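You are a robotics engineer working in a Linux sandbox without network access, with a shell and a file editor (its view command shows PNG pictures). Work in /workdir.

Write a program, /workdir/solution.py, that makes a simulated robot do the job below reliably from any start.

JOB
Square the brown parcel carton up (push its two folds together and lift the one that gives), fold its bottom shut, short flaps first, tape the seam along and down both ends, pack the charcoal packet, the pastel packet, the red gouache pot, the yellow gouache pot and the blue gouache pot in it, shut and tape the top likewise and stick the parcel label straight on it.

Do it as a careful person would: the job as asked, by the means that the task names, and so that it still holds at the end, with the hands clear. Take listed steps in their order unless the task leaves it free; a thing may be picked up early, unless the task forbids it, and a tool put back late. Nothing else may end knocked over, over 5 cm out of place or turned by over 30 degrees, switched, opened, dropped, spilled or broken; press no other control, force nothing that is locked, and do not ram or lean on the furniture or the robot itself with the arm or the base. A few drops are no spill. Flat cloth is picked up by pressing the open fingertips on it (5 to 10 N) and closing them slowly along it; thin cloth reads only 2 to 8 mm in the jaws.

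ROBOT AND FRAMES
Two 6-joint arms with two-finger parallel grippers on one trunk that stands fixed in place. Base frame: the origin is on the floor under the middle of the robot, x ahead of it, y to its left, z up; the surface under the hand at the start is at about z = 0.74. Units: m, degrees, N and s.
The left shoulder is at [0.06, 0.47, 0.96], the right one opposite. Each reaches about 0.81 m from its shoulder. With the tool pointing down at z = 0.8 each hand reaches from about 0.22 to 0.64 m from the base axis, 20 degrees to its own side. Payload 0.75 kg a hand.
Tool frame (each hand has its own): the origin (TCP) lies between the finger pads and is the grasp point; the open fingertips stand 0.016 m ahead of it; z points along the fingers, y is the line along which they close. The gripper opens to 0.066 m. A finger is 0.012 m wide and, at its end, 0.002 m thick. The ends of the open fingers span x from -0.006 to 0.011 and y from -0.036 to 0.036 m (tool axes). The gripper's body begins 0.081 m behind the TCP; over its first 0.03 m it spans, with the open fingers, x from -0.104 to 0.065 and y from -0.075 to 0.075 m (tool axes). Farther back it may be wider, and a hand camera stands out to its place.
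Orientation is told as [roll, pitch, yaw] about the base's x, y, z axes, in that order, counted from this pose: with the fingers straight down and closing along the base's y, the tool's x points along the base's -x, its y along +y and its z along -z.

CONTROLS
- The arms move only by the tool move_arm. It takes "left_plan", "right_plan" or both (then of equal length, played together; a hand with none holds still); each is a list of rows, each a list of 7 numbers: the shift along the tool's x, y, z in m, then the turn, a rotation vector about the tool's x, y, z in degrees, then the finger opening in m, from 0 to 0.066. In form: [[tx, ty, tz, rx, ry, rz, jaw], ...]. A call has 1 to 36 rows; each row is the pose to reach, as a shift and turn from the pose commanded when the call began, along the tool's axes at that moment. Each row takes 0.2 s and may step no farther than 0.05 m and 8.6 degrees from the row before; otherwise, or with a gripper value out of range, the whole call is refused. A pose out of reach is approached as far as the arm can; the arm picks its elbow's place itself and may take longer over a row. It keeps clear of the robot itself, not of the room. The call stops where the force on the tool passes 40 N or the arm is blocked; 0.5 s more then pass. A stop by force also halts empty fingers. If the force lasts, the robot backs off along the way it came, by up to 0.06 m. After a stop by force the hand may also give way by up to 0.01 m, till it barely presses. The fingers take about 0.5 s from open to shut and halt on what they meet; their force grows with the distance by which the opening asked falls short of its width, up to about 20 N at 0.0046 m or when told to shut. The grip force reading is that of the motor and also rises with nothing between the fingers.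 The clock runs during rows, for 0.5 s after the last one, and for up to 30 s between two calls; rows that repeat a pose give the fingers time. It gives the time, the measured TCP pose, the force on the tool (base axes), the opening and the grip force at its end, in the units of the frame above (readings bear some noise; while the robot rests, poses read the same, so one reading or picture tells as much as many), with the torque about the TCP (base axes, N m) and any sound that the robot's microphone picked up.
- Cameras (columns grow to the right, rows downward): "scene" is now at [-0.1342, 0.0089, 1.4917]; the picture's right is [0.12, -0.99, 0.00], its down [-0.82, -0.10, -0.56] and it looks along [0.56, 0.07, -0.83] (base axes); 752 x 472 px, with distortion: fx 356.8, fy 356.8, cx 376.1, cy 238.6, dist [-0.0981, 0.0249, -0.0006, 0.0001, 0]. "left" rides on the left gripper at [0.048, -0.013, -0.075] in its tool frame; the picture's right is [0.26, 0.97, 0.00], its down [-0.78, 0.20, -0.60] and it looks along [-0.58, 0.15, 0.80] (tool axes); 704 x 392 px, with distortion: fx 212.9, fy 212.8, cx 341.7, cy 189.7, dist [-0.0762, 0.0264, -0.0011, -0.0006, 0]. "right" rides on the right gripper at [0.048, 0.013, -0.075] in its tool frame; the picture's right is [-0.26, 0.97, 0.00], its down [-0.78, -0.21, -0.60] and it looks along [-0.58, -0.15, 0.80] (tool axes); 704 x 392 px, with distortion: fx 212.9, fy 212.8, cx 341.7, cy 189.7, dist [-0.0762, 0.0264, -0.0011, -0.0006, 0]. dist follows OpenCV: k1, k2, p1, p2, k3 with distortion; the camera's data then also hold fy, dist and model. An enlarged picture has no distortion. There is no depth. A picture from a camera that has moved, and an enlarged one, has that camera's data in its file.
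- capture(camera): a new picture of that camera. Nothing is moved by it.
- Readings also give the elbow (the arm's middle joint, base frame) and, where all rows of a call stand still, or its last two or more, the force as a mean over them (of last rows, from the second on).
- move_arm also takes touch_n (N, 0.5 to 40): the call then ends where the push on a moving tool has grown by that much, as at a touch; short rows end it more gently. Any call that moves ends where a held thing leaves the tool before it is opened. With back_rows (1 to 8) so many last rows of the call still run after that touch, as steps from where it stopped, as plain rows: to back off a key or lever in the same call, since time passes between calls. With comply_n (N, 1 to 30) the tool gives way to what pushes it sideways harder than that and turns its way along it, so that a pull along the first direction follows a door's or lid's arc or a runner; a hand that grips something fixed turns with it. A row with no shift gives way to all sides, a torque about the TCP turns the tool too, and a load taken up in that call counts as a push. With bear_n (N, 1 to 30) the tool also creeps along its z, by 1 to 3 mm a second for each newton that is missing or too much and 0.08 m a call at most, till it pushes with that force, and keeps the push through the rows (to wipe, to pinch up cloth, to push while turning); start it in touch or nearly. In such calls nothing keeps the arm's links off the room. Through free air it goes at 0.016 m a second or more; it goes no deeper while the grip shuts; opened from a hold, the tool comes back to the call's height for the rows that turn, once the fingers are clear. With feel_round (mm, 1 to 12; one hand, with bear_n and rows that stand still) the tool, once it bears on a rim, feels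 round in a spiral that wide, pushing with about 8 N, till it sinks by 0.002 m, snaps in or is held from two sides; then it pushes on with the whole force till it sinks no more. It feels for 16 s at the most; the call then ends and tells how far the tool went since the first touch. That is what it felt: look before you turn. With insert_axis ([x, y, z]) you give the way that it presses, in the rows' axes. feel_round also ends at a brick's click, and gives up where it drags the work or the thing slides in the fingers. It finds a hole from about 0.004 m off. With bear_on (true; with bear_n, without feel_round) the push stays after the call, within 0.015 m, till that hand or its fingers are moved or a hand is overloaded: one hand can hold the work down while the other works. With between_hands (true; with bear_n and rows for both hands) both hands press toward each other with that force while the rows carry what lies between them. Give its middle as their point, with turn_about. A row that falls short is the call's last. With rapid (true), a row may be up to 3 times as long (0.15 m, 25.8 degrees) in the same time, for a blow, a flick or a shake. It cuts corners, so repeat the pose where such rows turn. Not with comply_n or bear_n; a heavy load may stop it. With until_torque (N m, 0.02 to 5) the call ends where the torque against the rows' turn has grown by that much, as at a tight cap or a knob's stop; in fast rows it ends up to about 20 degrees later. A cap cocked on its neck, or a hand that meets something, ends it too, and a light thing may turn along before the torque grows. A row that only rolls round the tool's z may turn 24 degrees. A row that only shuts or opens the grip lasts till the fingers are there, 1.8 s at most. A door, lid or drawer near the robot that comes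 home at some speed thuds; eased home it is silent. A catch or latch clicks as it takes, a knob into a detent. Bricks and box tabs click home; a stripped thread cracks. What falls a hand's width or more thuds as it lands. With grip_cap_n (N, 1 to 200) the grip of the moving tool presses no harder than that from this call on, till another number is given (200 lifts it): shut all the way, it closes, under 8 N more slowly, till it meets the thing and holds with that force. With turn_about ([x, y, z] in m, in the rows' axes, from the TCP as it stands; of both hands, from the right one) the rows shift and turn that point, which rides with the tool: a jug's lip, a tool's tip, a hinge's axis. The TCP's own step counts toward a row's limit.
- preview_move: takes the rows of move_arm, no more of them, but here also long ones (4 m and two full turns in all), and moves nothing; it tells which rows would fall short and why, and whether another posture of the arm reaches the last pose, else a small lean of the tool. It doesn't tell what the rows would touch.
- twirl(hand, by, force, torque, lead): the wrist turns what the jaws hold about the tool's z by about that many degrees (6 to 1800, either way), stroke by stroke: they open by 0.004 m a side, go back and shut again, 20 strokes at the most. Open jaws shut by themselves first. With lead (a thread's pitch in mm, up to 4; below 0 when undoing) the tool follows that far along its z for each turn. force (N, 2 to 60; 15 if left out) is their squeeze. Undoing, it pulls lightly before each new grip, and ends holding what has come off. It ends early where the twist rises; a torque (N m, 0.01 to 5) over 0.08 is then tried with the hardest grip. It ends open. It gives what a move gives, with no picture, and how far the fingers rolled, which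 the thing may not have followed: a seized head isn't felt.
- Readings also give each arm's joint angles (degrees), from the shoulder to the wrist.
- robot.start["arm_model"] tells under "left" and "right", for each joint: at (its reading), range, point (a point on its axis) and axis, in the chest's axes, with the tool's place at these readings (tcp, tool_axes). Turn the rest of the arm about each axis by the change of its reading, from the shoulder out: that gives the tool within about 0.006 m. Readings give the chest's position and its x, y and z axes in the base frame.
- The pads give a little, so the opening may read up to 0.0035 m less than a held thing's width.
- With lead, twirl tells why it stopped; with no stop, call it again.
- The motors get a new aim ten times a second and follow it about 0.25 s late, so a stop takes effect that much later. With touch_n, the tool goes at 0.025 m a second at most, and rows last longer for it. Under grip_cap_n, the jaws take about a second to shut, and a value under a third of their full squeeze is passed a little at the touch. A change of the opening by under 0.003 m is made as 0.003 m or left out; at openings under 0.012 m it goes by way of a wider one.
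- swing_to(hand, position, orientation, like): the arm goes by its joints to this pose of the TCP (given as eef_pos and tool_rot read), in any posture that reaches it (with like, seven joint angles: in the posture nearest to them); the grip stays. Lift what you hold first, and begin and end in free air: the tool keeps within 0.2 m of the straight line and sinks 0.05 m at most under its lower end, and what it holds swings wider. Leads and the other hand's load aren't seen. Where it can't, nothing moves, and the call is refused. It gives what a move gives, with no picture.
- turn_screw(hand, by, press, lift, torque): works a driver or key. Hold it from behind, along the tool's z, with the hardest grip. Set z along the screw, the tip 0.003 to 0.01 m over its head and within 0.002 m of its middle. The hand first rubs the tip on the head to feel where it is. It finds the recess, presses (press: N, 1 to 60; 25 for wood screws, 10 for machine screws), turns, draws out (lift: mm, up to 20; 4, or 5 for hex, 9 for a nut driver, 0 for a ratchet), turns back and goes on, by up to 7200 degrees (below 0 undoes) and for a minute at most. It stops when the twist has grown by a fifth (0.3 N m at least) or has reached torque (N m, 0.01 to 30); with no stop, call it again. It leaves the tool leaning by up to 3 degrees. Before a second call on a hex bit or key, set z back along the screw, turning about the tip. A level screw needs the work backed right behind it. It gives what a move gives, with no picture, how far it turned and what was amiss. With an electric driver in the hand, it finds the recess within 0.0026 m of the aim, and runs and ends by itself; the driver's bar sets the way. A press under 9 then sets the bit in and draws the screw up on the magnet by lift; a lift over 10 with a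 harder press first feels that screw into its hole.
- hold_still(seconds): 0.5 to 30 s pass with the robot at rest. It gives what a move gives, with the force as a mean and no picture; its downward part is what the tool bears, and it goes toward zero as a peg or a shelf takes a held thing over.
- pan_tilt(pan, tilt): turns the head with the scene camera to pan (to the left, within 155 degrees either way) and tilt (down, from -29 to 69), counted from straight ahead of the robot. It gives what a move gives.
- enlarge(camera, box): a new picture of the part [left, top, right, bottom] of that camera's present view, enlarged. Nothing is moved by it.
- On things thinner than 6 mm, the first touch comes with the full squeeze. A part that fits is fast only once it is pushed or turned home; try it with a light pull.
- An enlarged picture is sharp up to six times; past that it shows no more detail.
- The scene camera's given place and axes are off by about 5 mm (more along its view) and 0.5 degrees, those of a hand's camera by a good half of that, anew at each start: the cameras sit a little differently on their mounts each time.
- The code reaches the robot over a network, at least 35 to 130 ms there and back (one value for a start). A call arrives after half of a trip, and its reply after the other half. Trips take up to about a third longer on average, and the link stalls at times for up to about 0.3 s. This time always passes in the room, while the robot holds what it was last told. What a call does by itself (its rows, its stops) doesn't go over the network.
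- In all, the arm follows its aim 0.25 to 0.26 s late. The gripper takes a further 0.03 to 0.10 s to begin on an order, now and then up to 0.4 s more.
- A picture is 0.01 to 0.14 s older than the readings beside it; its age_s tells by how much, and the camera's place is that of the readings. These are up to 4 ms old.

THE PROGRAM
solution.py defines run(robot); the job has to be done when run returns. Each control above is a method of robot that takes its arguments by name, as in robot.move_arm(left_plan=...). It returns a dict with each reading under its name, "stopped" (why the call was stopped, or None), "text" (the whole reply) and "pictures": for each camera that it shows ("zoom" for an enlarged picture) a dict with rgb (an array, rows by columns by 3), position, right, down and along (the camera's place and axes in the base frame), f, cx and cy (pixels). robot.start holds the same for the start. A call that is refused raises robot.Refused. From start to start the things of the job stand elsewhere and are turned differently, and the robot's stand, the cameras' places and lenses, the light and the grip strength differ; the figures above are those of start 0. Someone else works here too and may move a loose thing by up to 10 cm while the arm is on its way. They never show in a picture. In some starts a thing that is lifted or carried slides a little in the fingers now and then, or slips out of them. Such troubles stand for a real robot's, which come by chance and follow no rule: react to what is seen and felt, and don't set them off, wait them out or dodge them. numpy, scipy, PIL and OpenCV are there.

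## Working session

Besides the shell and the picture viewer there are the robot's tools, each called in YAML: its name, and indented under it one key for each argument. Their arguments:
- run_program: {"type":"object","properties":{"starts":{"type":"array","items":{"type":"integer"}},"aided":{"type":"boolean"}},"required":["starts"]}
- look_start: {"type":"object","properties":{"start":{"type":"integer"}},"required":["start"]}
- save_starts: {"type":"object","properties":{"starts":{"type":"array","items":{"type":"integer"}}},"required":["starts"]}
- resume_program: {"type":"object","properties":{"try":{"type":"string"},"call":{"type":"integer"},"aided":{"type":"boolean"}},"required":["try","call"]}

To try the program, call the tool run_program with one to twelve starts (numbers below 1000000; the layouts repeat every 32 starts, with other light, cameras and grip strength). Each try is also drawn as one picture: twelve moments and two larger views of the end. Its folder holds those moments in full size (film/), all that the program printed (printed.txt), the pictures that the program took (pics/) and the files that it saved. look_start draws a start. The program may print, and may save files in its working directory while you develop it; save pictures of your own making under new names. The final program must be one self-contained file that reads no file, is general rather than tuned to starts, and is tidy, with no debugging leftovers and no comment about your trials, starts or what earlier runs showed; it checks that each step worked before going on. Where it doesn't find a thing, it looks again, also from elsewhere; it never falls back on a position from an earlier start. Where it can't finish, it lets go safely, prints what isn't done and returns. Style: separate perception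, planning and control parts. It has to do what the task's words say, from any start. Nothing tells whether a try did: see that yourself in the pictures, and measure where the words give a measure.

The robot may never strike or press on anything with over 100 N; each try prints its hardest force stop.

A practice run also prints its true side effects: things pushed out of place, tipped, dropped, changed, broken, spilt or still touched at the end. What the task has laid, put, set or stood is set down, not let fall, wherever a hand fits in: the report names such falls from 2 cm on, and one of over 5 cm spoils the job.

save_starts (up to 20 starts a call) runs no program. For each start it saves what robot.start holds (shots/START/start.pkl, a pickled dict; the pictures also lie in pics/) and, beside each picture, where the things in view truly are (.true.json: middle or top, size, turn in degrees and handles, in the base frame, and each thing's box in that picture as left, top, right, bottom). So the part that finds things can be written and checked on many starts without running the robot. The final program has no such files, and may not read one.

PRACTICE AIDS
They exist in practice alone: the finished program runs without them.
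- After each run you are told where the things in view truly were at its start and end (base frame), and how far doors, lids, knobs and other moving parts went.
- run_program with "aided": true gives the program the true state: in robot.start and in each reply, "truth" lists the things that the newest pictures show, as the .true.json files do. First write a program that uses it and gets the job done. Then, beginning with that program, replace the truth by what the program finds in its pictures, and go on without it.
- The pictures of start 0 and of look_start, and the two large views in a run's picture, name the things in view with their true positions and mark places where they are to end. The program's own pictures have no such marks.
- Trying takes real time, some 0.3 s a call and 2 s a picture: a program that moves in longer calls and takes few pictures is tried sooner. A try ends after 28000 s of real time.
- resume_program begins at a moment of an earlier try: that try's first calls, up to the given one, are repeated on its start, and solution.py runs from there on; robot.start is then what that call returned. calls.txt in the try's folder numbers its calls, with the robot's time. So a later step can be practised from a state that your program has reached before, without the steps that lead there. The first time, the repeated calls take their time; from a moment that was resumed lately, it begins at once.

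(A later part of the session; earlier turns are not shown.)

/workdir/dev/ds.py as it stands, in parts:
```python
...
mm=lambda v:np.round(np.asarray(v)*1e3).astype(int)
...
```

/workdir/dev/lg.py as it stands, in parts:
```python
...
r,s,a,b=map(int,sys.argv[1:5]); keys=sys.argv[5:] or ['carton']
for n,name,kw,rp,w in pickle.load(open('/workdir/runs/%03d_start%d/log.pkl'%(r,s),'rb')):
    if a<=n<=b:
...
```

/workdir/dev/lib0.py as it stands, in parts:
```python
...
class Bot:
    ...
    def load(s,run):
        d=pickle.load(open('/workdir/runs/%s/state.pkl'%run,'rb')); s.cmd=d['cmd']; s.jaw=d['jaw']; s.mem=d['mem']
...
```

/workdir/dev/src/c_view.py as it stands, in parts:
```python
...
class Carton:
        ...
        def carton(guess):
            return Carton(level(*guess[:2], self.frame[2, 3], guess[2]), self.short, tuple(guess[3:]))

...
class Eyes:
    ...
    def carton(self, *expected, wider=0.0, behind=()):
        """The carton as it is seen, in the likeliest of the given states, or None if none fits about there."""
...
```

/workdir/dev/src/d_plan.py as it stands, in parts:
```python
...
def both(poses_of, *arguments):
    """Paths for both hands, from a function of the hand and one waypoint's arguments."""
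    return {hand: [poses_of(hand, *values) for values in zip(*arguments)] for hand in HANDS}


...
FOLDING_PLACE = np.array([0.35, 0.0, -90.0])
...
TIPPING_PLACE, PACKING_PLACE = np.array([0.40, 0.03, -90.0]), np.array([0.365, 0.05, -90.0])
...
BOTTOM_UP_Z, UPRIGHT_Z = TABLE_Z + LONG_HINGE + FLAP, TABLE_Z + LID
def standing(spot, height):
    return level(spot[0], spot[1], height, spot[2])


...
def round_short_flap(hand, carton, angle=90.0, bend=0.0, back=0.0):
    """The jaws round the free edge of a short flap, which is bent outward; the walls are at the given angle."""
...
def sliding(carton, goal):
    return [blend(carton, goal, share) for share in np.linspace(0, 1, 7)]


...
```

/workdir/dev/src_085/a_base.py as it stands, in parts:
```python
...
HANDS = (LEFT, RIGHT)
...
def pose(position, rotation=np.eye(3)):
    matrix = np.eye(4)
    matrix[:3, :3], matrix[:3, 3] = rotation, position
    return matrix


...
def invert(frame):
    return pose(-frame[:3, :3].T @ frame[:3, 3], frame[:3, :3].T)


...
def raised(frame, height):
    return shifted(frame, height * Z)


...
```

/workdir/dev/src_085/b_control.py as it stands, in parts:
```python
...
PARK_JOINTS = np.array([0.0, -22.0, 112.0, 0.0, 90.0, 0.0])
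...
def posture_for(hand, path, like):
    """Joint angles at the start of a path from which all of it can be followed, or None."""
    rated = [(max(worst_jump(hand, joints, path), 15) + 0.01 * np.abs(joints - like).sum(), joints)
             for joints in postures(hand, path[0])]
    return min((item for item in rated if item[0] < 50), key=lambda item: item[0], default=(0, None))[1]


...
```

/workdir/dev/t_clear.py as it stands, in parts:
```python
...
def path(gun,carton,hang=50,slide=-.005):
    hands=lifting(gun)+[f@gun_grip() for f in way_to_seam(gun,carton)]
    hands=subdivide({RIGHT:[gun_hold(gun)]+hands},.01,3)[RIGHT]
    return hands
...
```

run_program:
  starts: [27,28,29,50]
  aided: true

```text
start 27: the program ran to its end; ended at 1825 s after 885 calls; force stops 0; side effects: none; picture: runs/087_start27/film.png
truly, at the start (base frame, m): brown parcel carton middle [0.313, 0.1, 0.742], turned -82.0 degrees; charcoal packet middle [0.225, 0.354, 0.76], turned 85.0 degrees; brown parcel carton inside top [0.269, 0.094, 0.828], turned -82.0 degrees; pastel packet middle [0.31, 0.346, 0.759], turned 85.0 degrees; red gouache pot middle [0.479, 0.375, 0.774], turned 85.0 degrees; yellow gouache pot middle [0.47, 0.285, 0.774], turned 85.0 degrees; blue gouache pot middle [0.4, 0.337, 0.774], turned 85.0 degrees; parcel label middle [0.379, -0.474, 0.815], turned -95.0 degrees; brown parcel carton back wall middle [0.336, -0.068, 0.752], turned to 178.0 degrees (shut 90.0, open 0.0); brown parcel carton back top flap middle [0.429, -0.055, 0.752], turned to 0.0 degrees (shut 90.0, open 0.0); brown parcel carton front top flap middle [0.406, 0.113, 0.742], turned to 0.0 degrees (shut 90.0, open 0.0); brown parcel carton left wall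 middle [0.308, 0.135, 0.749], turned to 2.0 degrees (shut 90.0, open 0.0); brown parcel carton left top flap middle [0.397, 0.147, 0.749], turned to 0.0 degrees (shut 90.0, open 0.0); brown parcel carton back bottom flap middle [0.243, -0.081, 0.752], turned to 0.0 degrees (shut 90.0, open 0.0); brown parcel carton front bottom flap middle [0.22, 0.088, 0.742], turned to 0.0 degrees (shut 90.0, open 0.0); brown parcel carton left bottom flap middle [0.219, 0.123, 0.749], turned to 0.0 degrees (shut 90.0, open 0.0)
truly, at the end (base frame, m): brown parcel carton middle [0.431, -0.004, 0.792], turned -106.0 degrees; charcoal packet middle [0.365, 0.072, 0.759], turned 165.0 degrees; brown parcel carton inside top [0.348, 0.02, 0.748], turned -106.0 degrees; pastel packet middle [0.34, -0.031, 0.758], turned -16.0 degrees; red gouache pot middle [0.401, 0.004, 0.769], turned 69.0 degrees; yellow gouache pot middle [0.299, 0.036, 0.77], turned 73.0 degrees; blue gouache pot middle [0.351, 0.018, 0.769], turned 63.0 degrees; parcel label middle [0.386, -0.003, 0.845], turned -15.0 degrees; parcel goods board middle [0.35, 0.342, 0.744], turned 85.0 degrees; brown parcel carton left top flap middle [0.37, 0.094, 0.839], turned to 90.0 degrees (shut 90.0, open 0.0); brown parcel carton left wall middle [0.381, 0.136, 0.792], turned to 89.1 degrees (shut 90.0, open 0.0); red tape gun middle [0.344, -0.269, 0.769], turned 1.0 degrees; brown parcel carton right top flap middle [0.325, -0.056, 0.837], turned to 92.3 degrees (shut 90.0, open 0.0); brown parcel carton right wall middle [0.313, -0.098, 0.792], turned to 89.1 degrees (shut 90.0, open 0.0); label feeder middle [0.406, -0.476, 0.777], turned -95.0 degrees
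truly, parts that move: brown parcel carton back wall turns from 90 (shut) to 0 (open) degrees: 178 at the start, 45 to 178 on the way, 90.9 at the end; brown parcel carton back top flap turns from 90 (shut) to 0 (open) degrees: 0 at the start, -52.4 to 90.4 on the way, 89.6 at the end; brown parcel carton front top flap turns from 90 (shut) to 0 (open) degrees: 0 at the start, -59.2 to 90.3 on the way, 90.2 at the end; brown parcel carton left wall turns from 90 (shut) to 0 (open) degrees: 2 at the start, 2 to 135 on the way, 89.1 at the end; brown parcel carton left top flap turns from 90 (shut) to 0 (open) degrees: 0 at the start, -7.7 to 141.5 on the way, 90 at the end; brown parcel carton back bottom flap turns from 90 (shut) to 0 (open) degrees: 0 at the start, -0.6 to 90.3 on the way, 90 at the end; brown parcel carton front bottom flap turns from 90 (shut) to 0 (open) degrees: 0 at the start, 0 to 90.4 on the way, 90 at the end; brown parcel carton left bottom flap turns from 90 (shut) to 0 (open) degrees: 0 at the start, -8.4 to 156.4 on the way, 89.7 at the end

start 28: the program ran to its end; ended at 1402 s after 678 calls; force stops 0; side effects: none; picture: runs/087_start28/film.png
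truly, at the start (base frame, m): brown parcel carton middle [0.429, 0.134, 0.742], turned -99.0 degrees; charcoal packet middle [0.348, 0.574, 0.76], turned -1.0 degrees; brown parcel carton inside top [0.385, 0.141, 0.828], turned -99.0 degrees; pastel packet middle [0.347, 0.489, 0.759], turned -1.0 degrees; red gouache pot middle [0.389, 0.323, 0.774], turned -1.0 degrees; yellow gouache pot middle [0.299, 0.324, 0.774], turned -1.0 degrees; blue gouache pot middle [0.345, 0.399, 0.774], turned -1.0 degrees; parcel label middle [0.42, -0.432, 0.815], turned -84.0 degrees; brown parcel carton back bottom flap middle [0.31, -0.019, 0.752], turned to 0.0 degrees (shut 90.0, open 0.0); brown parcel carton back wall middle [0.402, -0.034, 0.752], turned to 178.0 degrees (shut 90.0, open 0.0); brown parcel carton front bottom flap middle [0.337, 0.149, 0.742], turned to 0.0 degrees (shut 90.0, open 0.0); parcel goods board middle [0.346, 0.449, 0.744], turned -1.0 degrees; brown parcel carton left bottom flap middle [0.346, 0.183, 0.749], turned to 0.0 degrees (shut 90.0, open 0.0); brown parcel carton left wall middle [0.435, 0.168, 0.749], turned to 2.0 degrees (shut 90.0, open 0.0); brown parcel carton back top flap middle [0.495, -0.049, 0.752], turned to 0.0 degrees (shut 90.0, open 0.0); brown parcel carton front top flap middle [0.522, 0.119, 0.742], turned to 0.0 degrees (shut 90.0, open 0.0)
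truly, at the end (base frame, m): brown parcel carton middle [0.435, 0.002, 0.792], turned -105.0 degrees; charcoal packet middle [0.368, 0.072, 0.759], turned -15.0 degrees; brown parcel carton inside top [0.351, 0.025, 0.748], turned -105.0 degrees; pastel packet middle [0.341, -0.029, 0.758], turned -16.0 degrees; red gouache pot middle [0.403, 0.006, 0.769], turned -16.0 degrees; yellow gouache pot middle [0.302, 0.036, 0.77], turned -16.0 degrees; blue gouache pot middle [0.35, 0.021, 0.769], turned -16.0 degrees; parcel label middle [0.389, 0.005, 0.845], turned -14.0 degrees; parcel goods board middle [0.346, 0.449, 0.744], turned -1.0 degrees; brown parcel carton left top flap middle [0.372, 0.099, 0.839], turned to 89.9 degrees (shut 90.0, open 0.0); brown parcel carton left wall middle [0.383, 0.141, 0.792], turned to 89.0 degrees (shut 90.0, open 0.0); brown parcel carton right top flap middle [0.329, -0.052, 0.839], turned to 89.9 degrees (shut 90.0, open 0.0); red tape gun middle [0.387, -0.263, 0.769], turned -5.0 degrees; brown parcel carton right wall middle [0.318, -0.094, 0.792], turned to 89.0 degrees (shut 90.0, open 0.0); label feeder middle [0.446, -0.429, 0.777], turned -84.0 degrees; brown parcel carton front top flap middle [0.393, 0.013, 0.843], turned to 90.2 degrees (shut 90.0, open 0.0)
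truly, parts that move: brown parcel carton back bottom flap turns from 90 (shut) to 0 (open) degrees: 0 at the start, 0 to 90.4 on the way, 90 at the end; brown parcel carton back wall turns from 90 (shut) to 0 (open) degrees: 178 at the start, 45 to 178 on the way, 91 at the end; brown parcel carton front bottom flap turns from 90 (shut) to 0 (open) degrees: 0 at the start, 0 to 90.4 on the way, 90 at the end; brown parcel carton left bottom flap turns from 90 (shut) to 0 (open) degrees: 0 at the start, -8.6 to 153.7 on the way, 89.7 at the end; brown parcel carton left wall turns from 90 (shut) to 0 (open) degrees: 2 at the start, 2 to 135 on the way, 89 at the end; brown parcel carton back top flap turns from 90 (shut) to 0 (open) degrees: 0 at the start, -56.7 to 90.3 on the way, 89.9 at the end; brown parcel carton front top flap turns from 90 (shut) to 0 (open) degrees: 0 at the start, -58 to 90.3 on the way, 90.2 at the end; brown parcel carton left top flap turns from 90 (shut) to 0 (open) degrees: 0 at the start, -8.4 to 141.5 on the way, 89.9 at the end

start 29: the program ran to its end; ended at 888 s after 430 calls; force stops 4, the hardest at 41 N; side effects: wj pot red was dropped, not set down; red gouache pot was let fall 7 cm into its place; picture: runs/087_start29/film.png
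truly, at the start (base frame, m): brown parcel carton middle [0.286, 0.144, 0.742], turned -90.0 degrees; charcoal packet middle [0.483, 0.368, 0.76], turned -90.0 degrees; brown parcel carton inside top [0.241, 0.144, 0.828], turned -90.0 degrees; pastel packet middle [0.398, 0.368, 0.759], turned -90.0 degrees; red gouache pot middle [0.233, 0.323, 0.774], turned -90.0 degrees; yellow gouache pot middle [0.233, 0.413, 0.774], turned -90.0 degrees; blue gouache pot middle [0.308, 0.368, 0.774], turned -90.0 degrees; parcel label middle [0.44, -0.468, 0.815], turned -98.0 degrees; brown parcel carton back top flap middle [0.379, -0.027, 0.752], turned to 0.0 degrees (shut 90.0, open 0.0); brown parcel carton back wall middle [0.285, -0.026, 0.752], turned to 178.0 degrees (shut 90.0, open 0.0); brown parcel carton front top flap middle [0.38, 0.143, 0.742], turned to 0.0 degrees (shut 90.0, open 0.0); brown parcel carton back bottom flap middle [0.191, -0.026, 0.752], turned to 0.0 degrees (shut 90.0, open 0.0); brown parcel carton left top flap middle [0.376, 0.178, 0.749], turned to 0.0 degrees (shut 90.0, open 0.0); brown parcel carton left wall middle [0.286, 0.179, 0.749], turned to 2.0 degrees (shut 90.0, open 0.0); parcel goods board middle [0.358, 0.368, 0.744], turned -90.0 degrees; brown parcel carton front bottom flap middle [0.192, 0.144, 0.742], turned to 0.0 degrees (shut 90.0, open 0.0)
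truly, at the end (base frame, m): brown parcel carton middle [0.466, -0.142, 0.792], turned -96.0 degrees; charcoal packet middle [0.389, -0.083, 0.759], turned -5.0 degrees; brown parcel carton inside top [0.38, -0.133, 0.748], turned -96.0 degrees; pastel packet middle [0.379, -0.18, 0.758], turned 176.0 degrees; red gouache pot middle [0.437, 0.018, 0.761], turned 82.0 degrees; yellow gouache pot middle [0.233, 0.413, 0.774], turned -90.0 degrees; blue gouache pot middle [0.308, 0.368, 0.774], turned -90.0 degrees; parcel label middle [0.44, -0.468, 0.815], turned -98.0 degrees; brown parcel carton right top flap middle [0.367, -0.259, 0.882], turned to -1.2 degrees (shut 90.0, open 0.0); label feeder middle [0.465, -0.472, 0.777], turned -98.0 degrees; red tape gun middle [0.352, -0.326, 0.769], turned -7.0 degrees; brown parcel carton right wall middle [0.366, -0.258, 0.792], turned to 87.7 degrees (shut 90.0, open 0.0); small canvas middle [0.63, 0.72, 0.869], turned -3.0 degrees; brown parcel carton front top flap middle [0.485, -0.144, 0.882], turned to -26.9 degrees (shut 90.0, open 0.0); brown parcel carton back top flap middle [0.274, -0.129, 0.882], turned to -25.9 degrees (shut 90.0, open 0.0); parcel goods board middle [0.358, 0.368, 0.744], turned -90.0 degrees
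truly, parts that move: brown parcel carton back top flap turns from 90 (shut) to 0 (open) degrees: 0 at the start, -56 to 4.7 on the way, -25.9 at the end; brown parcel carton back wall turns from 90 (shut) to 0 (open) degrees: 178 at the start, 45 to 178 on the way, 92.3 at the end; brown parcel carton front top flap turns from 90 (shut) to 0 (open) degrees: 0 at the start, -57.9 to 1.6 on the way, -26.9 at the end; brown parcel carton back bottom flap turns from 90 (shut) to 0 (open) degrees: 0 at the start, 0 to 90.4 on the way, 90.2 at the end; brown parcel carton left top flap turns from 90 (shut) to 0 (open) degrees: 0 at the start, -8.3 to 15 on the way, 1.7 at the end; brown parcel carton left wall turns from 90 (shut) to 0 (open) degrees: 2 at the start, 2 to 135 on the way, 87.7 at the end; brown parcel carton front bottom flap turns from 90 (shut) to 0 (open) degrees: 0 at the start, 0 to 90.4 on the way, 90.1 at the end; brown parcel carton left bottom flap turns from 90 (shut) to 0 (open) degrees: 0 at the start, -8.7 to 156.9 on the way, 89.9 at the end

start 50: the program ran to its end; ended at 1385 s after 686 calls; force stops 0; side effects: none; picture: runs/087_start50/film.png
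truly, at the start (base frame, m): brown parcel carton middle [0.325, 0.094, 0.742], turned -79.0 degrees; charcoal packet middle [0.241, 0.369, 0.76], turned 81.0 degrees; brown parcel carton inside top [0.281, 0.086, 0.828], turned -79.0 degrees; pastel packet middle [0.325, 0.356, 0.759], turned 81.0 degrees; red gouache pot middle [0.495, 0.375, 0.774], turned 81.0 degrees; yellow gouache pot middle [0.481, 0.286, 0.774], turned 81.0 degrees; blue gouache pot middle [0.414, 0.342, 0.774], turned 81.0 degrees; parcel label middle [0.439, -0.48, 0.815], turned -73.0 degrees; brown parcel carton back wall middle [0.356, -0.073, 0.752], turned to 178.0 degrees (shut 90.0, open 0.0); brown parcel carton back top flap middle [0.449, -0.056, 0.752], turned to 0.0 degrees (shut 90.0, open 0.0); brown parcel carton back bottom flap middle [0.264, -0.091, 0.752], turned to 0.0 degrees (shut 90.0, open 0.0); brown parcel carton left wall middle [0.318, 0.128, 0.749], turned to 2.0 degrees (shut 90.0, open 0.0); brown parcel carton front top flap middle [0.417, 0.111, 0.742], turned to 0.0 degrees (shut 90.0, open 0.0); brown parcel carton front bottom flap middle [0.233, 0.076, 0.742], turned to 0.0 degrees (shut 90.0, open 0.0); brown parcel carton left top flap middle [0.407, 0.145, 0.749], turned to 0.0 degrees (shut 90.0, open 0.0); brown parcel carton left bottom flap middle [0.23, 0.112, 0.749], turned to 0.0 degrees (shut 90.0, open 0.0)
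truly, at the end (base frame, m): brown parcel carton middle [0.431, -0.006, 0.792], turned -107.0 degrees; charcoal packet middle [0.365, 0.07, 0.759], turned -21.0 degrees; brown parcel carton inside top [0.348, 0.019, 0.748], turned -107.0 degrees; pastel packet middle [0.339, -0.031, 0.758], turned 163.0 degrees; red gouache pot middle [0.398, 0.003, 0.769], turned 64.0 degrees; yellow gouache pot middle [0.3, 0.031, 0.765], turned -106.0 degrees; blue gouache pot middle [0.355, 0.017, 0.769], turned 59.0 degrees; parcel label middle [0.389, 0.002, 0.845], turned -15.0 degrees; parcel goods board middle [0.365, 0.35, 0.744], turned 81.0 degrees; brown parcel carton left top flap middle [0.371, 0.093, 0.839], turned to 90.0 degrees (shut 90.0, open 0.0); brown parcel carton left wall middle [0.382, 0.135, 0.792], turned to 88.9 degrees (shut 90.0, open 0.0); red tape gun middle [0.367, -0.284, 0.769], turned -5.0 degrees; brown parcel carton right top flap middle [0.324, -0.058, 0.837], turned to 92.6 degrees (shut 90.0, open 0.0); brown parcel carton right wall middle [0.313, -0.099, 0.792], turned to 88.9 degrees (shut 90.0, open 0.0); label feeder middle [0.464, -0.473, 0.777], turned -73.0 degrees; brown parcel carton front top flap middle [0.39, 0.007, 0.843], turned to 90.3 degrees (shut 90.0, open 0.0)
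truly, parts that move: brown parcel carton back wall turns from 90 (shut) to 0 (open) degrees: 178 at the start, 45 to 178 on the way, 91.1 at the end; brown parcel carton back top flap turns from 90 (shut) to 0 (open) degrees: 0 at the start, -58 to 90.4 on the way, 90.1 at the end; brown parcel carton back bottom flap turns from 90 (shut) to 0 (open) degrees: 0 at the start, 0 to 90.4 on the way, 90 at the end; brown parcel carton left wall turns from 90 (shut) to 0 (open) degrees: 2 at the start, 2 to 135 on the way, 88.9 at the end; brown parcel carton front top flap turns from 90 (shut) to 0 (open) degrees: 0 at the start, -58.6 to 90.4 on the way, 90.3 at the end; brown parcel carton front bottom flap turns from 90 (shut) to 0 (open) degrees: 0 at the start, 0 to 90.4 on the way, 90 at the end; brown parcel carton left top flap turns from 90 (shut) to 0 (open) degrees: 0 at the start, -8.5 to 141.5 on the way, 90 at the end; brown parcel carton left bottom flap turns from 90 (shut) to 0 (open) degrees: 0 at the start, -9.5 to 158.1 on the way, 89.7 at the end
```

```bash
cd /workdir; cat dev/out.sh; sed -n '/== s8/,$p' runs/087_start29/out.txt | cut -c1-260 | head -70
```

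```text
#!/bin/bash
# out.sh [regex]: out.txt of every start of the newest run
cd /workdir; N=${N:-$(ls runs | grep -E '^[0-9]' | sort -n | tail -1 | cut -c1-3)}
for d in runs/${N}_*; do echo "#### $d"; grep -E "${1:-.}" $d/out.txt | cut -c1-${W:-170} | tail -${T:-60}; done
== s8 @322 t=706.8
   seen Carton [361  48] -97 [-26. -24.] 1.0 0.96 0.02 | true in [361  51 748] y-99.0
   above [0 1]
charcoal packet found [476 369 748] y-89 true charcoal packet [483 368 760] y-90.0 t0
[336] grip l p[477 370 771] e[ 1  1 -2] w44
  [337] STOP stopped in row 6 (left hand): the held thing left the tool; the comman
  !! TROUBLE 338 something has slipped out of the jaws
   seen Carton [361  48] -97 [-26. -24.] 1.0 0.97 0.02 | true in [361  51 748] y-99.0
   marks [0.91]
   above [0 1]
charcoal packet found [475 371 748] y-87 true charcoal packet [481 370 760] y-88.0 t0
[356] grip l p[474 371 770] e[-1  0 -3] w44
[369] set l p[369  94 770] e[2 0 4] w45
    in box [-44   5   8] y 1 t 4 | told [-49   2   5] box [361  51] -99
    in box [-45   5   7] y 1 t 0 | told [-61  -1 199] box [361  51] -99
== s9 @371 t=781.9
   seen Carton [361  48] -97 [-26. -24.] 1.0 0.93 0.05 | true in [361  51 748] y-99.0
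   above [0 0]
pastel packet found [392 369 748] y-90 true pastel packet [398 368 759] y-90.0 t0
[384] grip l p[390 370 770] e[-2  1 -1] w44
[390] set l p[355   0 772] e[ 0 -3  4] w44
    in box [52  4  9] y 2 t 8 | told [52  1  9] box [362  50] -99
    in box [52  4  7] y 1 t 0 | told [-60   0 200] box [362  50] -99
== s10 @392 t=819.7
   seen Carton [361  48] -97 [-26. -24.] 1.0 0.91 0.07 | true in [362  50 748] y-99.0
   above [0 0]
red gouache pot found [228 324 748] y0 true red gouache pot [233 323 774] y-90.0 t0
[404] grip l p[228 323 789] e[ 1 -1 -1] w45
  [407] STOP stopped in row 3 (left hand): the force on the tool passed its limit a
  [409] STOP stopped in row 8 (left hand): the force on the tool passed its limit a
  [411] STOP stopped in row 7 (left hand): the force on the tool passed its limit a
  !! TROUBLE 412 something is in the way of the hands
   seen Carton [ 381 -137] -94 [-17. -26.] 0.8 0.91 0.07 | true in [ 380 -133  748] y-96.0
  !! TROUBLE 418 the left hand has no posture for [ 0.45 -0.02  1.02]
   seen Carton [ 381 -137] -94 [-17. -25.] 0.8 0.91 0.07 | true in [ 380 -133  748] y-96.0
  !! TROUBLE 420 the left hand has no posture for [ 0.45 -0.02  1.02]
   seen Carton [ 381 -137] -94 [-17. -25.] 0.8 0.91 0.07 | true in [ 380 -133  748] y-96.0
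  !! TROUBLE 422 the left hand has no posture for [ 0.45 -0.02  1.02]
   seen Carton [ 381 -137] -94 [-17. -25.] 0.8 0.91 0.07 | true in [ 380 -133  748] y-96.0
  !! TROUBLE 424 the left hand has no posture for [ 0.45 -0.02  1.02]
   seen Carton [ 381 -137] -95 [-17. -25.] 0.8 0.91 0.07 | true in [ 380 -133  748] y-96.0
  !! TROUBLE 426 the left hand has no posture for [ 0.45 -0.02  1.02]
   seen Carton [ 381 -137] -94 [-16. -25.] 0.8 0.91 0.07 | true in [ 380 -133  748] y-96.0
  !! TROUBLE 428 the left hand has no posture for [ 0.45 -0.02  1.02]
   seen Carton [ 381 -137] -94 [-16. -25.] 0.8 0.91 0.07 | true in [ 380 -133  748] y-96.0
  !! TROUBLE 430 the left hand has no posture for [ 0.45 -0.02  1.02]
travel:528 < reach:1854 < go_to_carton:1878 < carry_by_flaps:2051 < bring_carton:2096 < pack:2215 < attempt:1828 
ERROR Trouble('the left hand has no posture for [ 0.45 -0.02  1.02]')
```

View /workdir/runs/087_start29/film.png

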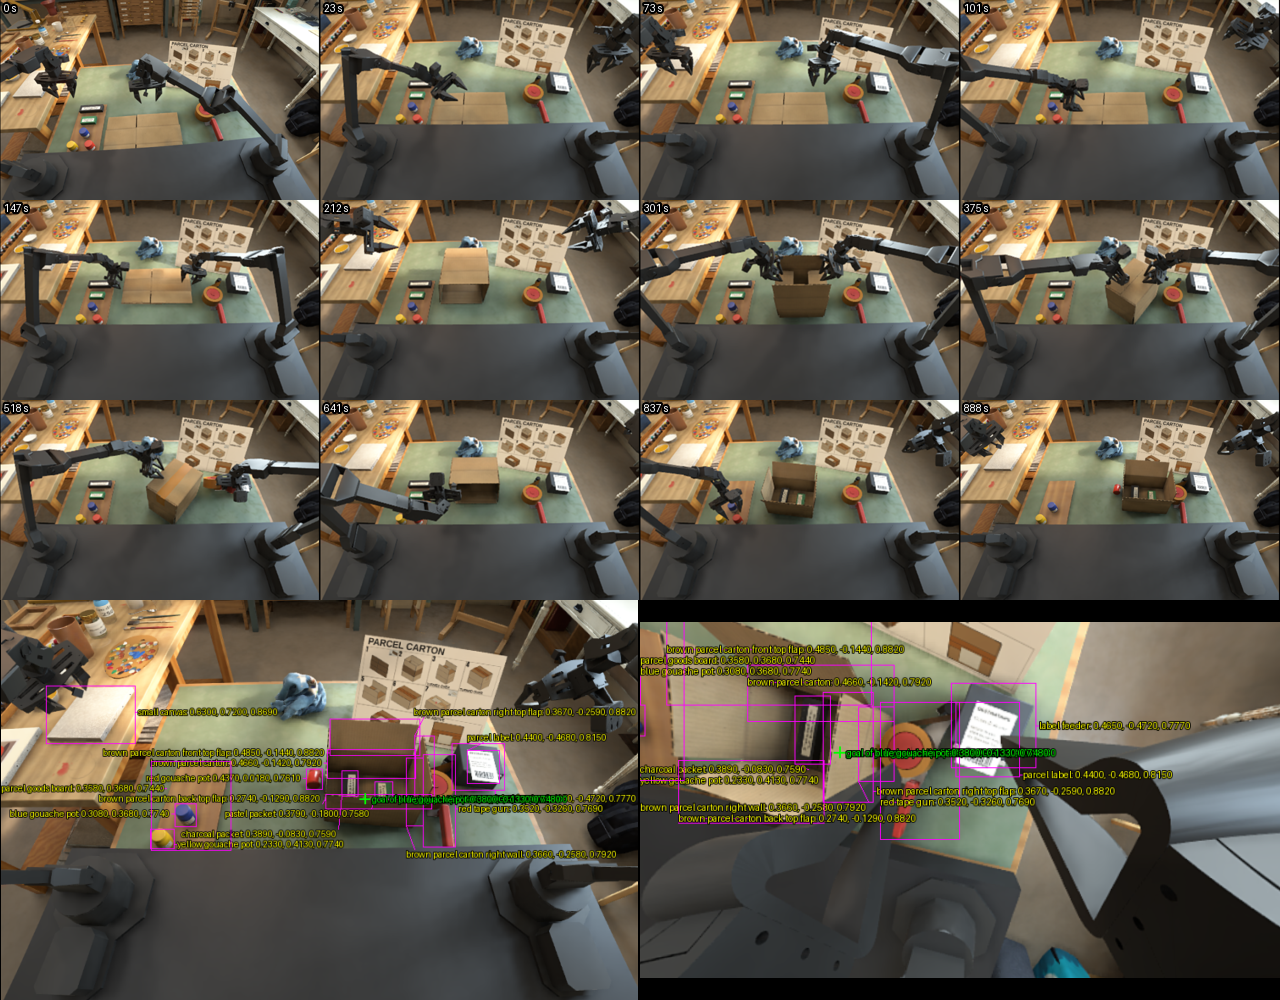

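```bash
cd /workdir; sed -n '396,416p' runs/087_start29/calls.txt | cut -c1-220; cd dev; cat > /tmp/l.py <<'EOF'
import sys; sys.path.insert(0,'/workdir/dev')
from ds import *
L=pickle.load(open('/workdir/runs/087_start29/log.pkl','rb'))
print(type(L[0]),len(L[0]))
for e in L:
    if 400<=e[0]<=416:
        r=e[3]; print(e[0],e[1],{k:(len(v) if isinstance(v,list) and 'plan' in k else v) for k,v in e[2].items()} if isinstance(e[2],dict) else e[2], r.get('left_eef_pos'),r.get('left_tool_rot'),r.get('left_wrist_force'),r.get('left_joint angles'),r.get('left_grip_width'),r.get('stopped'),r.get('heard'))
EOF
python3 /tmp/l.py | cut -c1-520
```

```text
396 824.9 s enlarge
397 825.5 s enlarge
398 827.3 s move_arm
399 833.9 s move_arm
400 834.0 s enlarge
401 836.7 s move_arm
402 836.8 s enlarge
403 838.9 s move_arm
404 842.5 s move_arm
405 847.6 s move_arm
406 852.6 s move_arm
407 853.7 s move_arm
408 854.4 s move_arm
409 856.5 s move_arm
410 857.2 s move_arm
411 859.2 s move_arm
412 860.0 s move_arm
413 861.3 s move_arm
414 863.5 s move_arm
415 867.7 s move_arm
416 868.5 s swing_to
<class 'tuple'> 5
400 enlarge {'camera': 'scene', 'box': [133, 227, 332, 351]} None None None None None None None
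401 move_arm {} [0.2326, 0.3177, 0.8386] [-12.5, -23.3, -122.2] [2.2, 0.7, 5.1] [23.8, 5.3, 0.0, 136.3, 24.4, 57.6, -117.8] 0.0661 None None
402 enlarge {'camera': 'scene', 'box': [133, 227, 332, 351]} None None None None None None None
403 move_arm {} [0.236, 0.3187, 0.7897] [-12.5, -22.7, -122.2] [3.1, -0.9, 4.4] [23.6, 14.9, 0.0, 137.1, 27.2, 48.0, -123.0] 0.0661 None None
404 move_arm {'grip_cap_n': 8} [0.2352, 0.3189, 0.7881] [-12.4, -22.9, -122.4] [4.1, -1.9, 7.3] [23.6, 15.3, 0.0, 137.2, 27.5, 47.7, -123.6] 0.0454 None None
405 move_arm {} [0.3063, 0.2075, 0.9883] [-1.0, -25.8, -63.5] [-6.1, 7.0, -2.9] [41.0, -12.1, 0.0, 121.1, 14.1, 48.2, -30.0] 0.0412 None None
406 move_arm {} [0.4175, 0.022, 0.864] [-7.6, -26.6, -2.4] [-16.2, 16.6, 27.6] [57.1, 36.2, 0.0, 78.6, -23.7, 45.3, 66.7] 0.0407 None None
407 move_arm {} [0.4182, 0.0181, 0.8623] [-8.8, -27.0, -1.7] [-3.9, 6.3, 1.6] [57.2, 36.5, 0.0, 78.6, -24.0, 44.1, 67.7] 0.0409 stopped in row 3 (left hand): the force on the tool passed its limit at 41 N (the readings are from after the stop); the commanded pose is now the measured one None
408 move_arm {} [0.4181, 0.0184, 0.8624] [-8.7, -27.0, -1.7] [-4.1, 6.2, 0.7] [57.2, 36.5, 0.0, 78.6, -24.0, 44.3, 67.7] 0.0409 None None
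409 move_arm {} [0.4188, 0.0176, 0.8622] [-9.1, -27.1, -1.9] [-1.8, 2.7, 2.4] [57.1, 36.5, 0.0, 78.7, -23.8, 43.7, 67.3] 0.0409 stopped in row 8 (left hand): the force on the tool passed its limit at 41 N (the readings are from after the stop); the commanded pose is now the measured one None
410 move_arm {} [0.4188, 0.0177, 0.8623] [-9.0, -27.1, -1.9] [-1.5, 2.6, 1.3] [57.1, 36.5, 0.0, 78.7, -23.9, 43.7, 67.3] 0.0409 None None
411 move_arm {} [0.4192, 0.0173, 0.8621] [-9.4, -27.2, -1.8] [-1.0, 2.3, 2.5] [57.1, 36.5, 0.0, 78.8, -23.9, 43.2, 67.5] 0.0407 stopped in row 7 (left hand): the force on the tool passed its limit at 40 N (the readings are from after the stop); the commanded pose is now the measured one None
412 move_arm {} [0.4193, 0.0173, 0.8622] [-9.4, -27.2, -1.8] [-1.2, 2.4, 1.5] [57.1, 36.5, 0.0, 78.8, -23.9, 43.3, 67.5] 0.0409 None None
413 move_arm {} [0.4216, 0.0186, 0.8624] [-9.3, -27.3, -1.8] [-6.1, 4.7, 11.1] [56.8, 36.4, 0.0, 78.9, -23.9, 43.2, 67.2] 0.0544 None None
414 move_arm {} [0.4046, 0.0294, 0.9508] [-6.3, -26.0, -3.4] [-0.3, 1.6, -6.2] [57.9, 28.5, 0.0, 74.3, -20.1, 58.0, 60.8] 0.0558 None None
415 move_arm {} [0.4072, 0.5316, 1.1015] [-20.1, -31.4, 61.9] [8.9, -1.0, 4.9] [-1.9, -22.4, 0.0, 112.1, -17.3, 57.5, 59.3] 0.0558 None None
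416 swing_to {'hand': 'left', 'position': [0.4039238394966023, 0.5296122690808492, 1.1093062473640483], 'orientation': [-20.121981262231778, -32.896096202306275, 62.09181465497097], 'like': [0.0, -22.0, 0.0, 112.0, -21.160644574063696, 60.01044944791787, 60.208646716450744]} [0.4056, 0.5304, 1.101] [-19.2, -32.0, 61.6] [2.6, 2.2, -0.2] [-0.9, -22.5, 0.0, 112.3, -18.8, 58.0, 60.4] 0.0558 None None
```

```bash
cd /workdir/dev; cat > /tmp/l.py <<'EOF'
import sys; sys.path.insert(0,'/workdir/dev')
from ds import *
L=pickle.load(open('/workdir/runs/087_start29/log.pkl','rb'))
for e in L:
    if 403<=e[0]<=408:
        r=e[3]; T=e[4]
        if isinstance(T,list): T={t['name']:t for t in T}
        print(e[0],r.get('left_eef_pos'),r.get('left_grip_width'),[(k[:12],t.get('centre',t.get('top')),t.get('yaw'),t.get('tilt')) for k,t in (T or {}).items() if 'red gou' in k or 'inside' in k or 'left top' in k])
EOF
python3 /tmp/l.py | cut -c1-420; ls ../runs/087_start29/pics | tail -30 | tr '\n' ' '; ls ../runs/087_start29/film; sed -n 1,45p overlay.py | cut -c1-220
```

```text
403 [0.236, 0.3187, 0.7897] 0.0661 []
404 [0.2352, 0.3189, 0.7881] 0.0454 []
405 [0.3063, 0.2075, 0.9883] 0.0412 []
406 [0.4175, 0.022, 0.864] 0.0407 []
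407 [0.4182, 0.0181, 0.8623] 0.0409 []
408 [0.4181, 0.0184, 0.8624] 0.0409 []
427_zoom.json 427_zoom.png 429_zoom.json 429_zoom.png 441_zoom.json 441_zoom.png 442_zoom.json 442_zoom.png 443_zoom.json 443_zoom.png 444_zoom.json 444_zoom.png 447_zoom.json 447_zoom.png 450_zoom.json 450_zoom.png 465_zoom.json 465_zoom.png 467_zoom.json 467_zoom.png 469_zoom.json 469_zoom.png 471_zoom.json 471_zoom.png 473_zoom.json 473_zoom.png 476_zoom.json 476_zoom.png 478_zoom.json 478_zoom.png 00_0s.png
01_23s.png
02_73s.png
03_101s.png
04_147s.png
05_212s.png
06_301s.png
07_375s.png
08_518s.png
09_641s.png
10_837s.png
11_888s.png
# ---- DEV OVERLAY ----
import sys,pickle,glob,copy,traceback,time,os
np.set_printoptions(precision=3,suppress=True,linewidth=200)
mm=lambda v:np.round(np.asarray(v)*1e3).astype(int)
class DEV: n=0; log=[]; snaps={}; truth={}; shots=[]; job=None; dry=False
_call=Arms.call
def _dcall(s,name,**kw):
    r=_call(s,name,**kw); DEV.n+=1
    for t in r.get('truth',[]): DEV.truth[t['name'].replace('brown parcel ','')]=t
    DEV.now={t['name'].replace('brown parcel ',''):t for t in r.get('truth',[])}
    DEV.log.append((DEV.n,name,{k:v for k,v in kw.items() if 'plan' not in k},{k:v for k,v in r.items() if k not in('pictures','text')},{h:s.aim[h].wanted for h in HANDS}))
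    if r.get('stopped'): print(f'  [{DEV.n}] STOP',r['stopped'][:70])
    if r.get('heard') and 'rip' not in r['heard'] and 'snap' not in r['heard']: print(f'  [{DEV.n}] heard',r['heard'])
    return r
Arms.call=_dcall
def show(arms,tag,hs=HANDS,q=False):
    print(f'[{DEV.n}] {tag}',' | '.join(f"{h[0]} p{mm(arms.measured(h)[:3,3])} e{mm(arms.lag(h))} w{arms.width(h)*1e3:.0f}"+(f" q{arms.joints(h).round().astype(int)}" if q else "") for h in hs))
def angles(*keys):
    print('   T',' '.join(sorted('%s=%d'%(''.join(w[0] for w in n.split()[1:3]),t['now']) for n,t in DEV.now.items() if 'now' in t and (not keys or any(k in n for k in keys)))))
def keep(tag,pic,arms,**extra):
    DEV.shots.append(dict(tag=tag,n=DEV.n,pic={**pic,'rgb':cv2.imencode('.png',pic['rgb'])[1]},truth=copy.deepcopy(DEV.truth),now=copy.deepcopy(DEV.now),tool={h:arms.measured(h) for h in HANDS},width={h:arms.width(h) for
import io
class _P(pickle.Pickler):
    def persistent_id(s,o):
        if o is DEV.robot: return '@robot'
        if isinstance(o,Thing): return '#'+o.name
        if isinstance(o,Stroke): return '$%d'%STROKES.index(o)
        if isinstance(o,type) and globals().get(o.__name__) is o and o.__module__==__name__: return o.__name__
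class _U(pickle.Unpickler):
    def persistent_load(s,k): return DEV.robot if k=='@robot' else STROKES[int(k[1:])] if k[0]=='$' else [t for t in GOODS+(GUN,LABEL,FLAT_CARTON) if t.name==k[1:]][0] if k[0]=='#' else globals()[k]
def _dumps(o):
    import copyreg
    def red(x): return (object.__new__,(type(x),),x.__dict__)
    f=io.BytesIO(); p=_P(f); p.dispatch_table={c:red for c in globals().values() if isinstance(c,type) and c.__module__==__name__ and not issubclass(c,Exception)}; p.dump(o); return f.getvalue()
def snap(name):
    j=DEV.job; j.arms.reading={k:v for k,v in j.arms.reading.items() if k!='pictures'}
    DEV.snaps[name]=(DEV.n,_dumps((j,DEV.truth))); print(f'== {name} @{DEV.n} t={j.arms.reading.get("t")}')
def restore(run,name,start="*"):
    C=[]
    for f in sorted(glob.glob('/workdir/runs/%03d_start%s/snap.pkl'%(run,start))):
        S=pickle.load(open(f,'rb'))
        if name not in S: continue
        j,t=_U(io.BytesIO(S[name][1])).load(); r=j.arms.reading; r0=DEV.robot.start
        C.append((sum(np.abs(np.subtract(r[h+'_joint angles'],r0[h+'_joint angles'])).sum() for h in HANDS)+abs(r['t']-r0['t']),len(C),S,j,t,f))
    d,_,DEV.snaps,DEV.job,DEV.truth,f=min(C); DEV.n=DEV.snaps[name][0]; vars(DEV.job.arms).setdefault("adrift",set()); DEV.now=dict(DEV.truth); print('restored',f[14:-9],name,round(d,1)); return DEV.job
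```

```bash
cd /workdir/dev; cat > /tmp/l.py <<'EOF'
import sys; sys.path.insert(0,'/workdir/dev')
from ds import *
def rep(run,st,a,b,name):
  L=pickle.load(open('/workdir/runs/%03d_start%d/log.pkl'%(run,st),'rb'))
  for e in L:
    if a<=e[0]<=b:
        r=e[3]; T={t['name']:t for t in r.get('truth',[])}
        print(e[0],e[1],mm(r.get('left_eef_pos',[0])),'want',mm(e[4]['left'][:3,3]),r.get('left_grip_width'),r.get('left_grip_force'),[(k[-12:],mm(t.get('centre',t.get('top'))).tolist(),t.get('yaw'),t.get('tilt')) for k,t in T.items() if name in k or 'inside' in k])
rep(87,29,401,414,'red gou')
# widths at grip and after carrying for all goods in dev runs
import re
for f in sorted(glob.glob('/workdir/runs/08[017]_*/out.txt')+glob.glob('/workdir/runs/07[3-9]_*/out.txt')):
    s=open(f).read(); o=re.findall(r'(\w+) (?:gouache pot|packet) found.*\n\[\d+\] grip l .* w(\d+)\n(?:\[\d+\] set l .* w(\d+))?',s)
    if o: print(f[14:-8],' '.join('%s %s>%s'%(a[:3],b,c) for a,b,c in o))
EOF
python3 /tmp/l.py | cut -c1-260
```

```text
401 move_arm [233 318 839] want [227 324 985] 0.0661 0.1 [('arton inside', [362, 50, 748], -99.0, None), (' gouache pot', [233, 323, 774], -90.0, 0)]
402 enlarge [0] want [228 324 840] None None [('arton inside', [362, 50, 748], -99.0, None), (' gouache pot', [233, 323, 774], -90.0, 0)]
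403 move_arm [236 319 790] want [228 324 840] 0.0661 0.1 [('arton inside', [362, 50, 748], -99.0, None), (' gouache pot', [233, 323, 774], -90.0, 0)]
404 move_arm [235 319 788] want [228 324 790] 0.0454 6.8 [('arton inside', [362, 50, 748], -99.0, None), (' gouache pot', [232, 324, 774], -90.0, 0)]
405 move_arm [306 208 988] want [228 324 790] 0.0412 6.8 [('arton inside', [362, 50, 748], -99.0, None), (' gouache pot', [309, 211, 951], -22.0, 6)]
406 move_arm [418  22 864] want [228 324 790] 0.0407 6.8 [('arton inside', [382, -124, 748], -97.0, None), (' gouache pot', [409, 27, 834], 42.0, 40)]
407 move_arm [418  18 862] want [412  42 818] 0.0409 7.9 [('arton inside', [383, -124, 748], -97.0, None), (' gouache pot', [410, 23, 831], 42.0, 40)]
408 move_arm [418  18 862] want [418  24 861] 0.0409 7.6 [('arton inside', [383, -124, 748], -97.0, None), (' gouache pot', [410, 23, 831], 42.0, 40)]
409 move_arm [419  18 862] want [418  24 861] 0.0409 7.4 [('arton inside', [383, -124, 748], -97.0, None), (' gouache pot', [411, 22, 831], 42.0, 40)]
410 move_arm [419  18 862] want [418  23 861] 0.0409 7.9 [('arton inside', [383, -124, 748], -97.0, None), (' gouache pot', [411, 22, 831], 42.0, 40)]
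411 move_arm [419  17 862] want [418  23 861] 0.0407 7.8 [('arton inside', [383, -124, 748], -97.0, None), (' gouache pot', [411, 21, 831], 41.0, 39)]
412 move_arm [419  17 862] want [419  23 861] 0.0409 8.0 [('arton inside', [383, -124, 748], -97.0, None), (' gouache pot', [411, 21, 831], 41.0, 39)]
413 move_arm [422  19 862] want [419  23 861] 0.0544 0.2 [('arton inside', [384, -132, 748], -97.0, None), (' gouache pot', [437, 18, 761], 82.0, 90)]
414 move_arm [405  29 951] want [419  23 861] 0.0558 0.1 [('arton inside', [380, -133, 748], -96.0, None), (' gouache pot', [437, 18, 761], 82.0, 90)]
073_start17 cha 44>44 pas 44>44
073_start23 cha 44>44 pas 44>44 red 42>42 yel 42>42 blu 42>42
081_start17 cha 44>44 pas 44>44 red 40>40 yel 41>41 blu 41>41
081_start18 cha 48>46 pas 44>44 red 41>41 yel 41>41 blu 41>41
081_start21 cha 44>44 pas 44>44 red 0> red 41>41 yel 41>41 blu 41>41
087_start27 cha 48>44 pas 44>44 red 41>41 yel 41>41 blu 41>41
087_start28 cha 48>45 pas 44>44 red 42>42 yel 42>42 blu 42>42
087_start29 cha 44> cha 44>45 pas 44>44 red 45>
087_start50 cha 48>46 pas 44>44 red 41>41 yel 41> yel 42>42 blu 41>41
```

```bash
cd /workdir/dev; cat t_moved.py | head -30; cat > /tmp/m.py <<'EOF'
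import sys; sys.path.insert(0,'/workdir/dev')
from ds import *
def ok(C,goal,mirror):
    fr=sliding(C,goal); frames=[raised(f,.003) for f in fr]+[goal]; n=len(frames)
    def rsf(hand,carton,angle,bend,back):
        if not mirror: return round_short_flap(hand,carton,angle,bend,back)
        T=invert(carton)@round_short_flap(hand,carton,angle,bend,back); M=np.diag([1,-1,1.]); R=M@T[:3,:3]@np.diag([1,-1,1.])
        return carton@pose(M@T[:3,3],R)
    ap=both(rsf,[raised(C,0.06),C,C],[90]*3,[0]*3,[0.065,0.05,0]); ca=both(rsf,frames,[90]*n,[0,0]+[10]*(n-2))
    return ''.join('.' if posture_for(h,ap[h]+ca[h],PARK_JOINTS) is not None else h[0] for h in HANDS)
for name,spot,z in(('pack',PACKING_PLACE,UPRIGHT_Z),('fold',FOLDING_PLACE,BOTTOM_UP_Z)):
  for mirror in(0,1):
    print(name,mirror)
    for dx in(.1,.05,0,-.05):
        print('  ',dx,*[ok(standing(spot+[dx,dy,0],z),standing(spot,z),mirror) for dy in(.1,.05,0,-.05,-.1,-.18)])
EOF
python3 /tmp/m.py
```

```text
from ds import *
for d in sorted(glob.glob('/workdir/runs/0[5-9]?_start*')):
    if not os.path.exists(d+'/log.pkl'): continue
    last={}; hands=None
    for n,name,kw,rp,w in pickle.load(open(d+'/log.pkl','rb')):
        now=[np.array(rp[h+'_eef_pos']) for h in HANDS] if 'left_eef_pos' in rp else hands
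        for t in rp.get('truth',[]):
            k=t['name']
            if 'carton' in k and k!='brown parcel carton' or 'goal' in k: continue
            c=np.array(t.get('centre',t.get('top')))
            if k in last and hands is not None:
                c0,t0,n0=last[k]
                if n-n0<=1 and np.linalg.norm(c-c0)>.02 and abs(c[2]-c0[2])<.0015 and t.get('yaw')==t0.get('yaw') and t.get('tilt')==t0.get('tilt'):
                    d0=min(np.linalg.norm(h-c0) for h in hands); d1=min(np.linalg.norm(h-c0) for h in now)
                    if d0>.07 and c[2]<.88 and not(k=='brown parcel carton' and d0<.2 and d1<.26 and name=='move_arm' and 'left_plan' in kw and 'right_plan' in kw) and not (('pot' in k or 'packet' in k) and abs(c[1])<.2): print(d[14:],n,k,mm(c-c0)[:2],'hand',mm(d0),'->',mm(d1),round(rp.get('t',0)))
            last[k]=c,t,n
        hands=now
pack 0Traceback (most recent call last):
  File "/tmp/m.py", line 15, in <module>
    print('  ',dx,*[ok(standing(spot+[dx,dy,0],z),standing(spot,z),mirror) for dy in(.1,.05,0,-.05,-.1,-.18)])
                    ~~^^^^^^^^^^^^^^^^^^^^^^^^^^^^^^^^^^^^^^^^^^^^^^^^^^^^
  File "/tmp/m.py", line 9, in ok
    ap=both(rsf,[raised(C,0.06),C,C],[90]*3,[0]*3,[0.065,0.05,0]); ca=both(rsf,frames,[90]*n,[0,0]+[10]*(n-2))
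                                                                      ~~~~^^^^^^^^^^^^^^^^^^^^^^^^^^^^^^^^^^^^
  File "/workdir/dev/src/d_plan.py", line 38, in both
    return {hand: [poses_of(hand, *values) for values in zip(*arguments)] for hand in HANDS}
                   ~~~~~~~~^^^^^^^^^^^^^^^
TypeError: ok.<locals>.rsf() missing 1 required positional argument: 'back'
```

```bash
cd /workdir/dev; sed -i 's/def rsf(hand,carton,angle,bend,back)/def rsf(hand,carton,angle,bend,back=0)/' /tmp/m.py; python3 /tmp/m.py; timeout 200 python3 t_moved.py | tail -30
```

```text
pack 0
   0.1 lr lr lr lr lr lr
   0.05 .r .r lr lr lr l.
   0 .r .r .r lr l. l.
   -0.05 .r .r .r .. l. l.
pack 1
   0.1 .r .. .. .. .. ..
   0.05 .. .. .. .. .. ..
   0 .. .. .. .. .. ..
   -0.05 .. .. .. .. .. ..
fold 0
   0.1 lr lr lr lr lr lr
   0.05 lr lr lr lr lr lr
   0 lr lr lr lr lr l.
   -0.05 .r .r lr l. l. l.
fold 1
   0.1 .r .. .. .. l. l.
   0.05 .. .. .. .. .. l.
   0 .. .. .. .. .. l.
   -0.05 .. .. .. .. .. l.
055_start5 241 brown parcel carton [  0 -34] hand 149 -> 175 553
056_start5 251 brown parcel carton [  4 -32] hand 144 -> 178 560
059_start7 331 brown parcel carton [-18 -15] hand 97 -> 120 668
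068_start42 347 pastel packet [ 55 -14] hand 211 -> 66 754
068_start42 348 pastel packet [22 -6] hand 86 -> 58 755
068_start44 343 pastel packet [-23   4] hand 208 -> 62 753
069_start39 376 yellow gouache pot [-31  28] hand 211 -> 65 849
069_start46 434 blue gouache pot [-33   1] hand 90 -> 62 948
087_start50 358 pastel packet [-17  13] hand 78 -> 74 766
```

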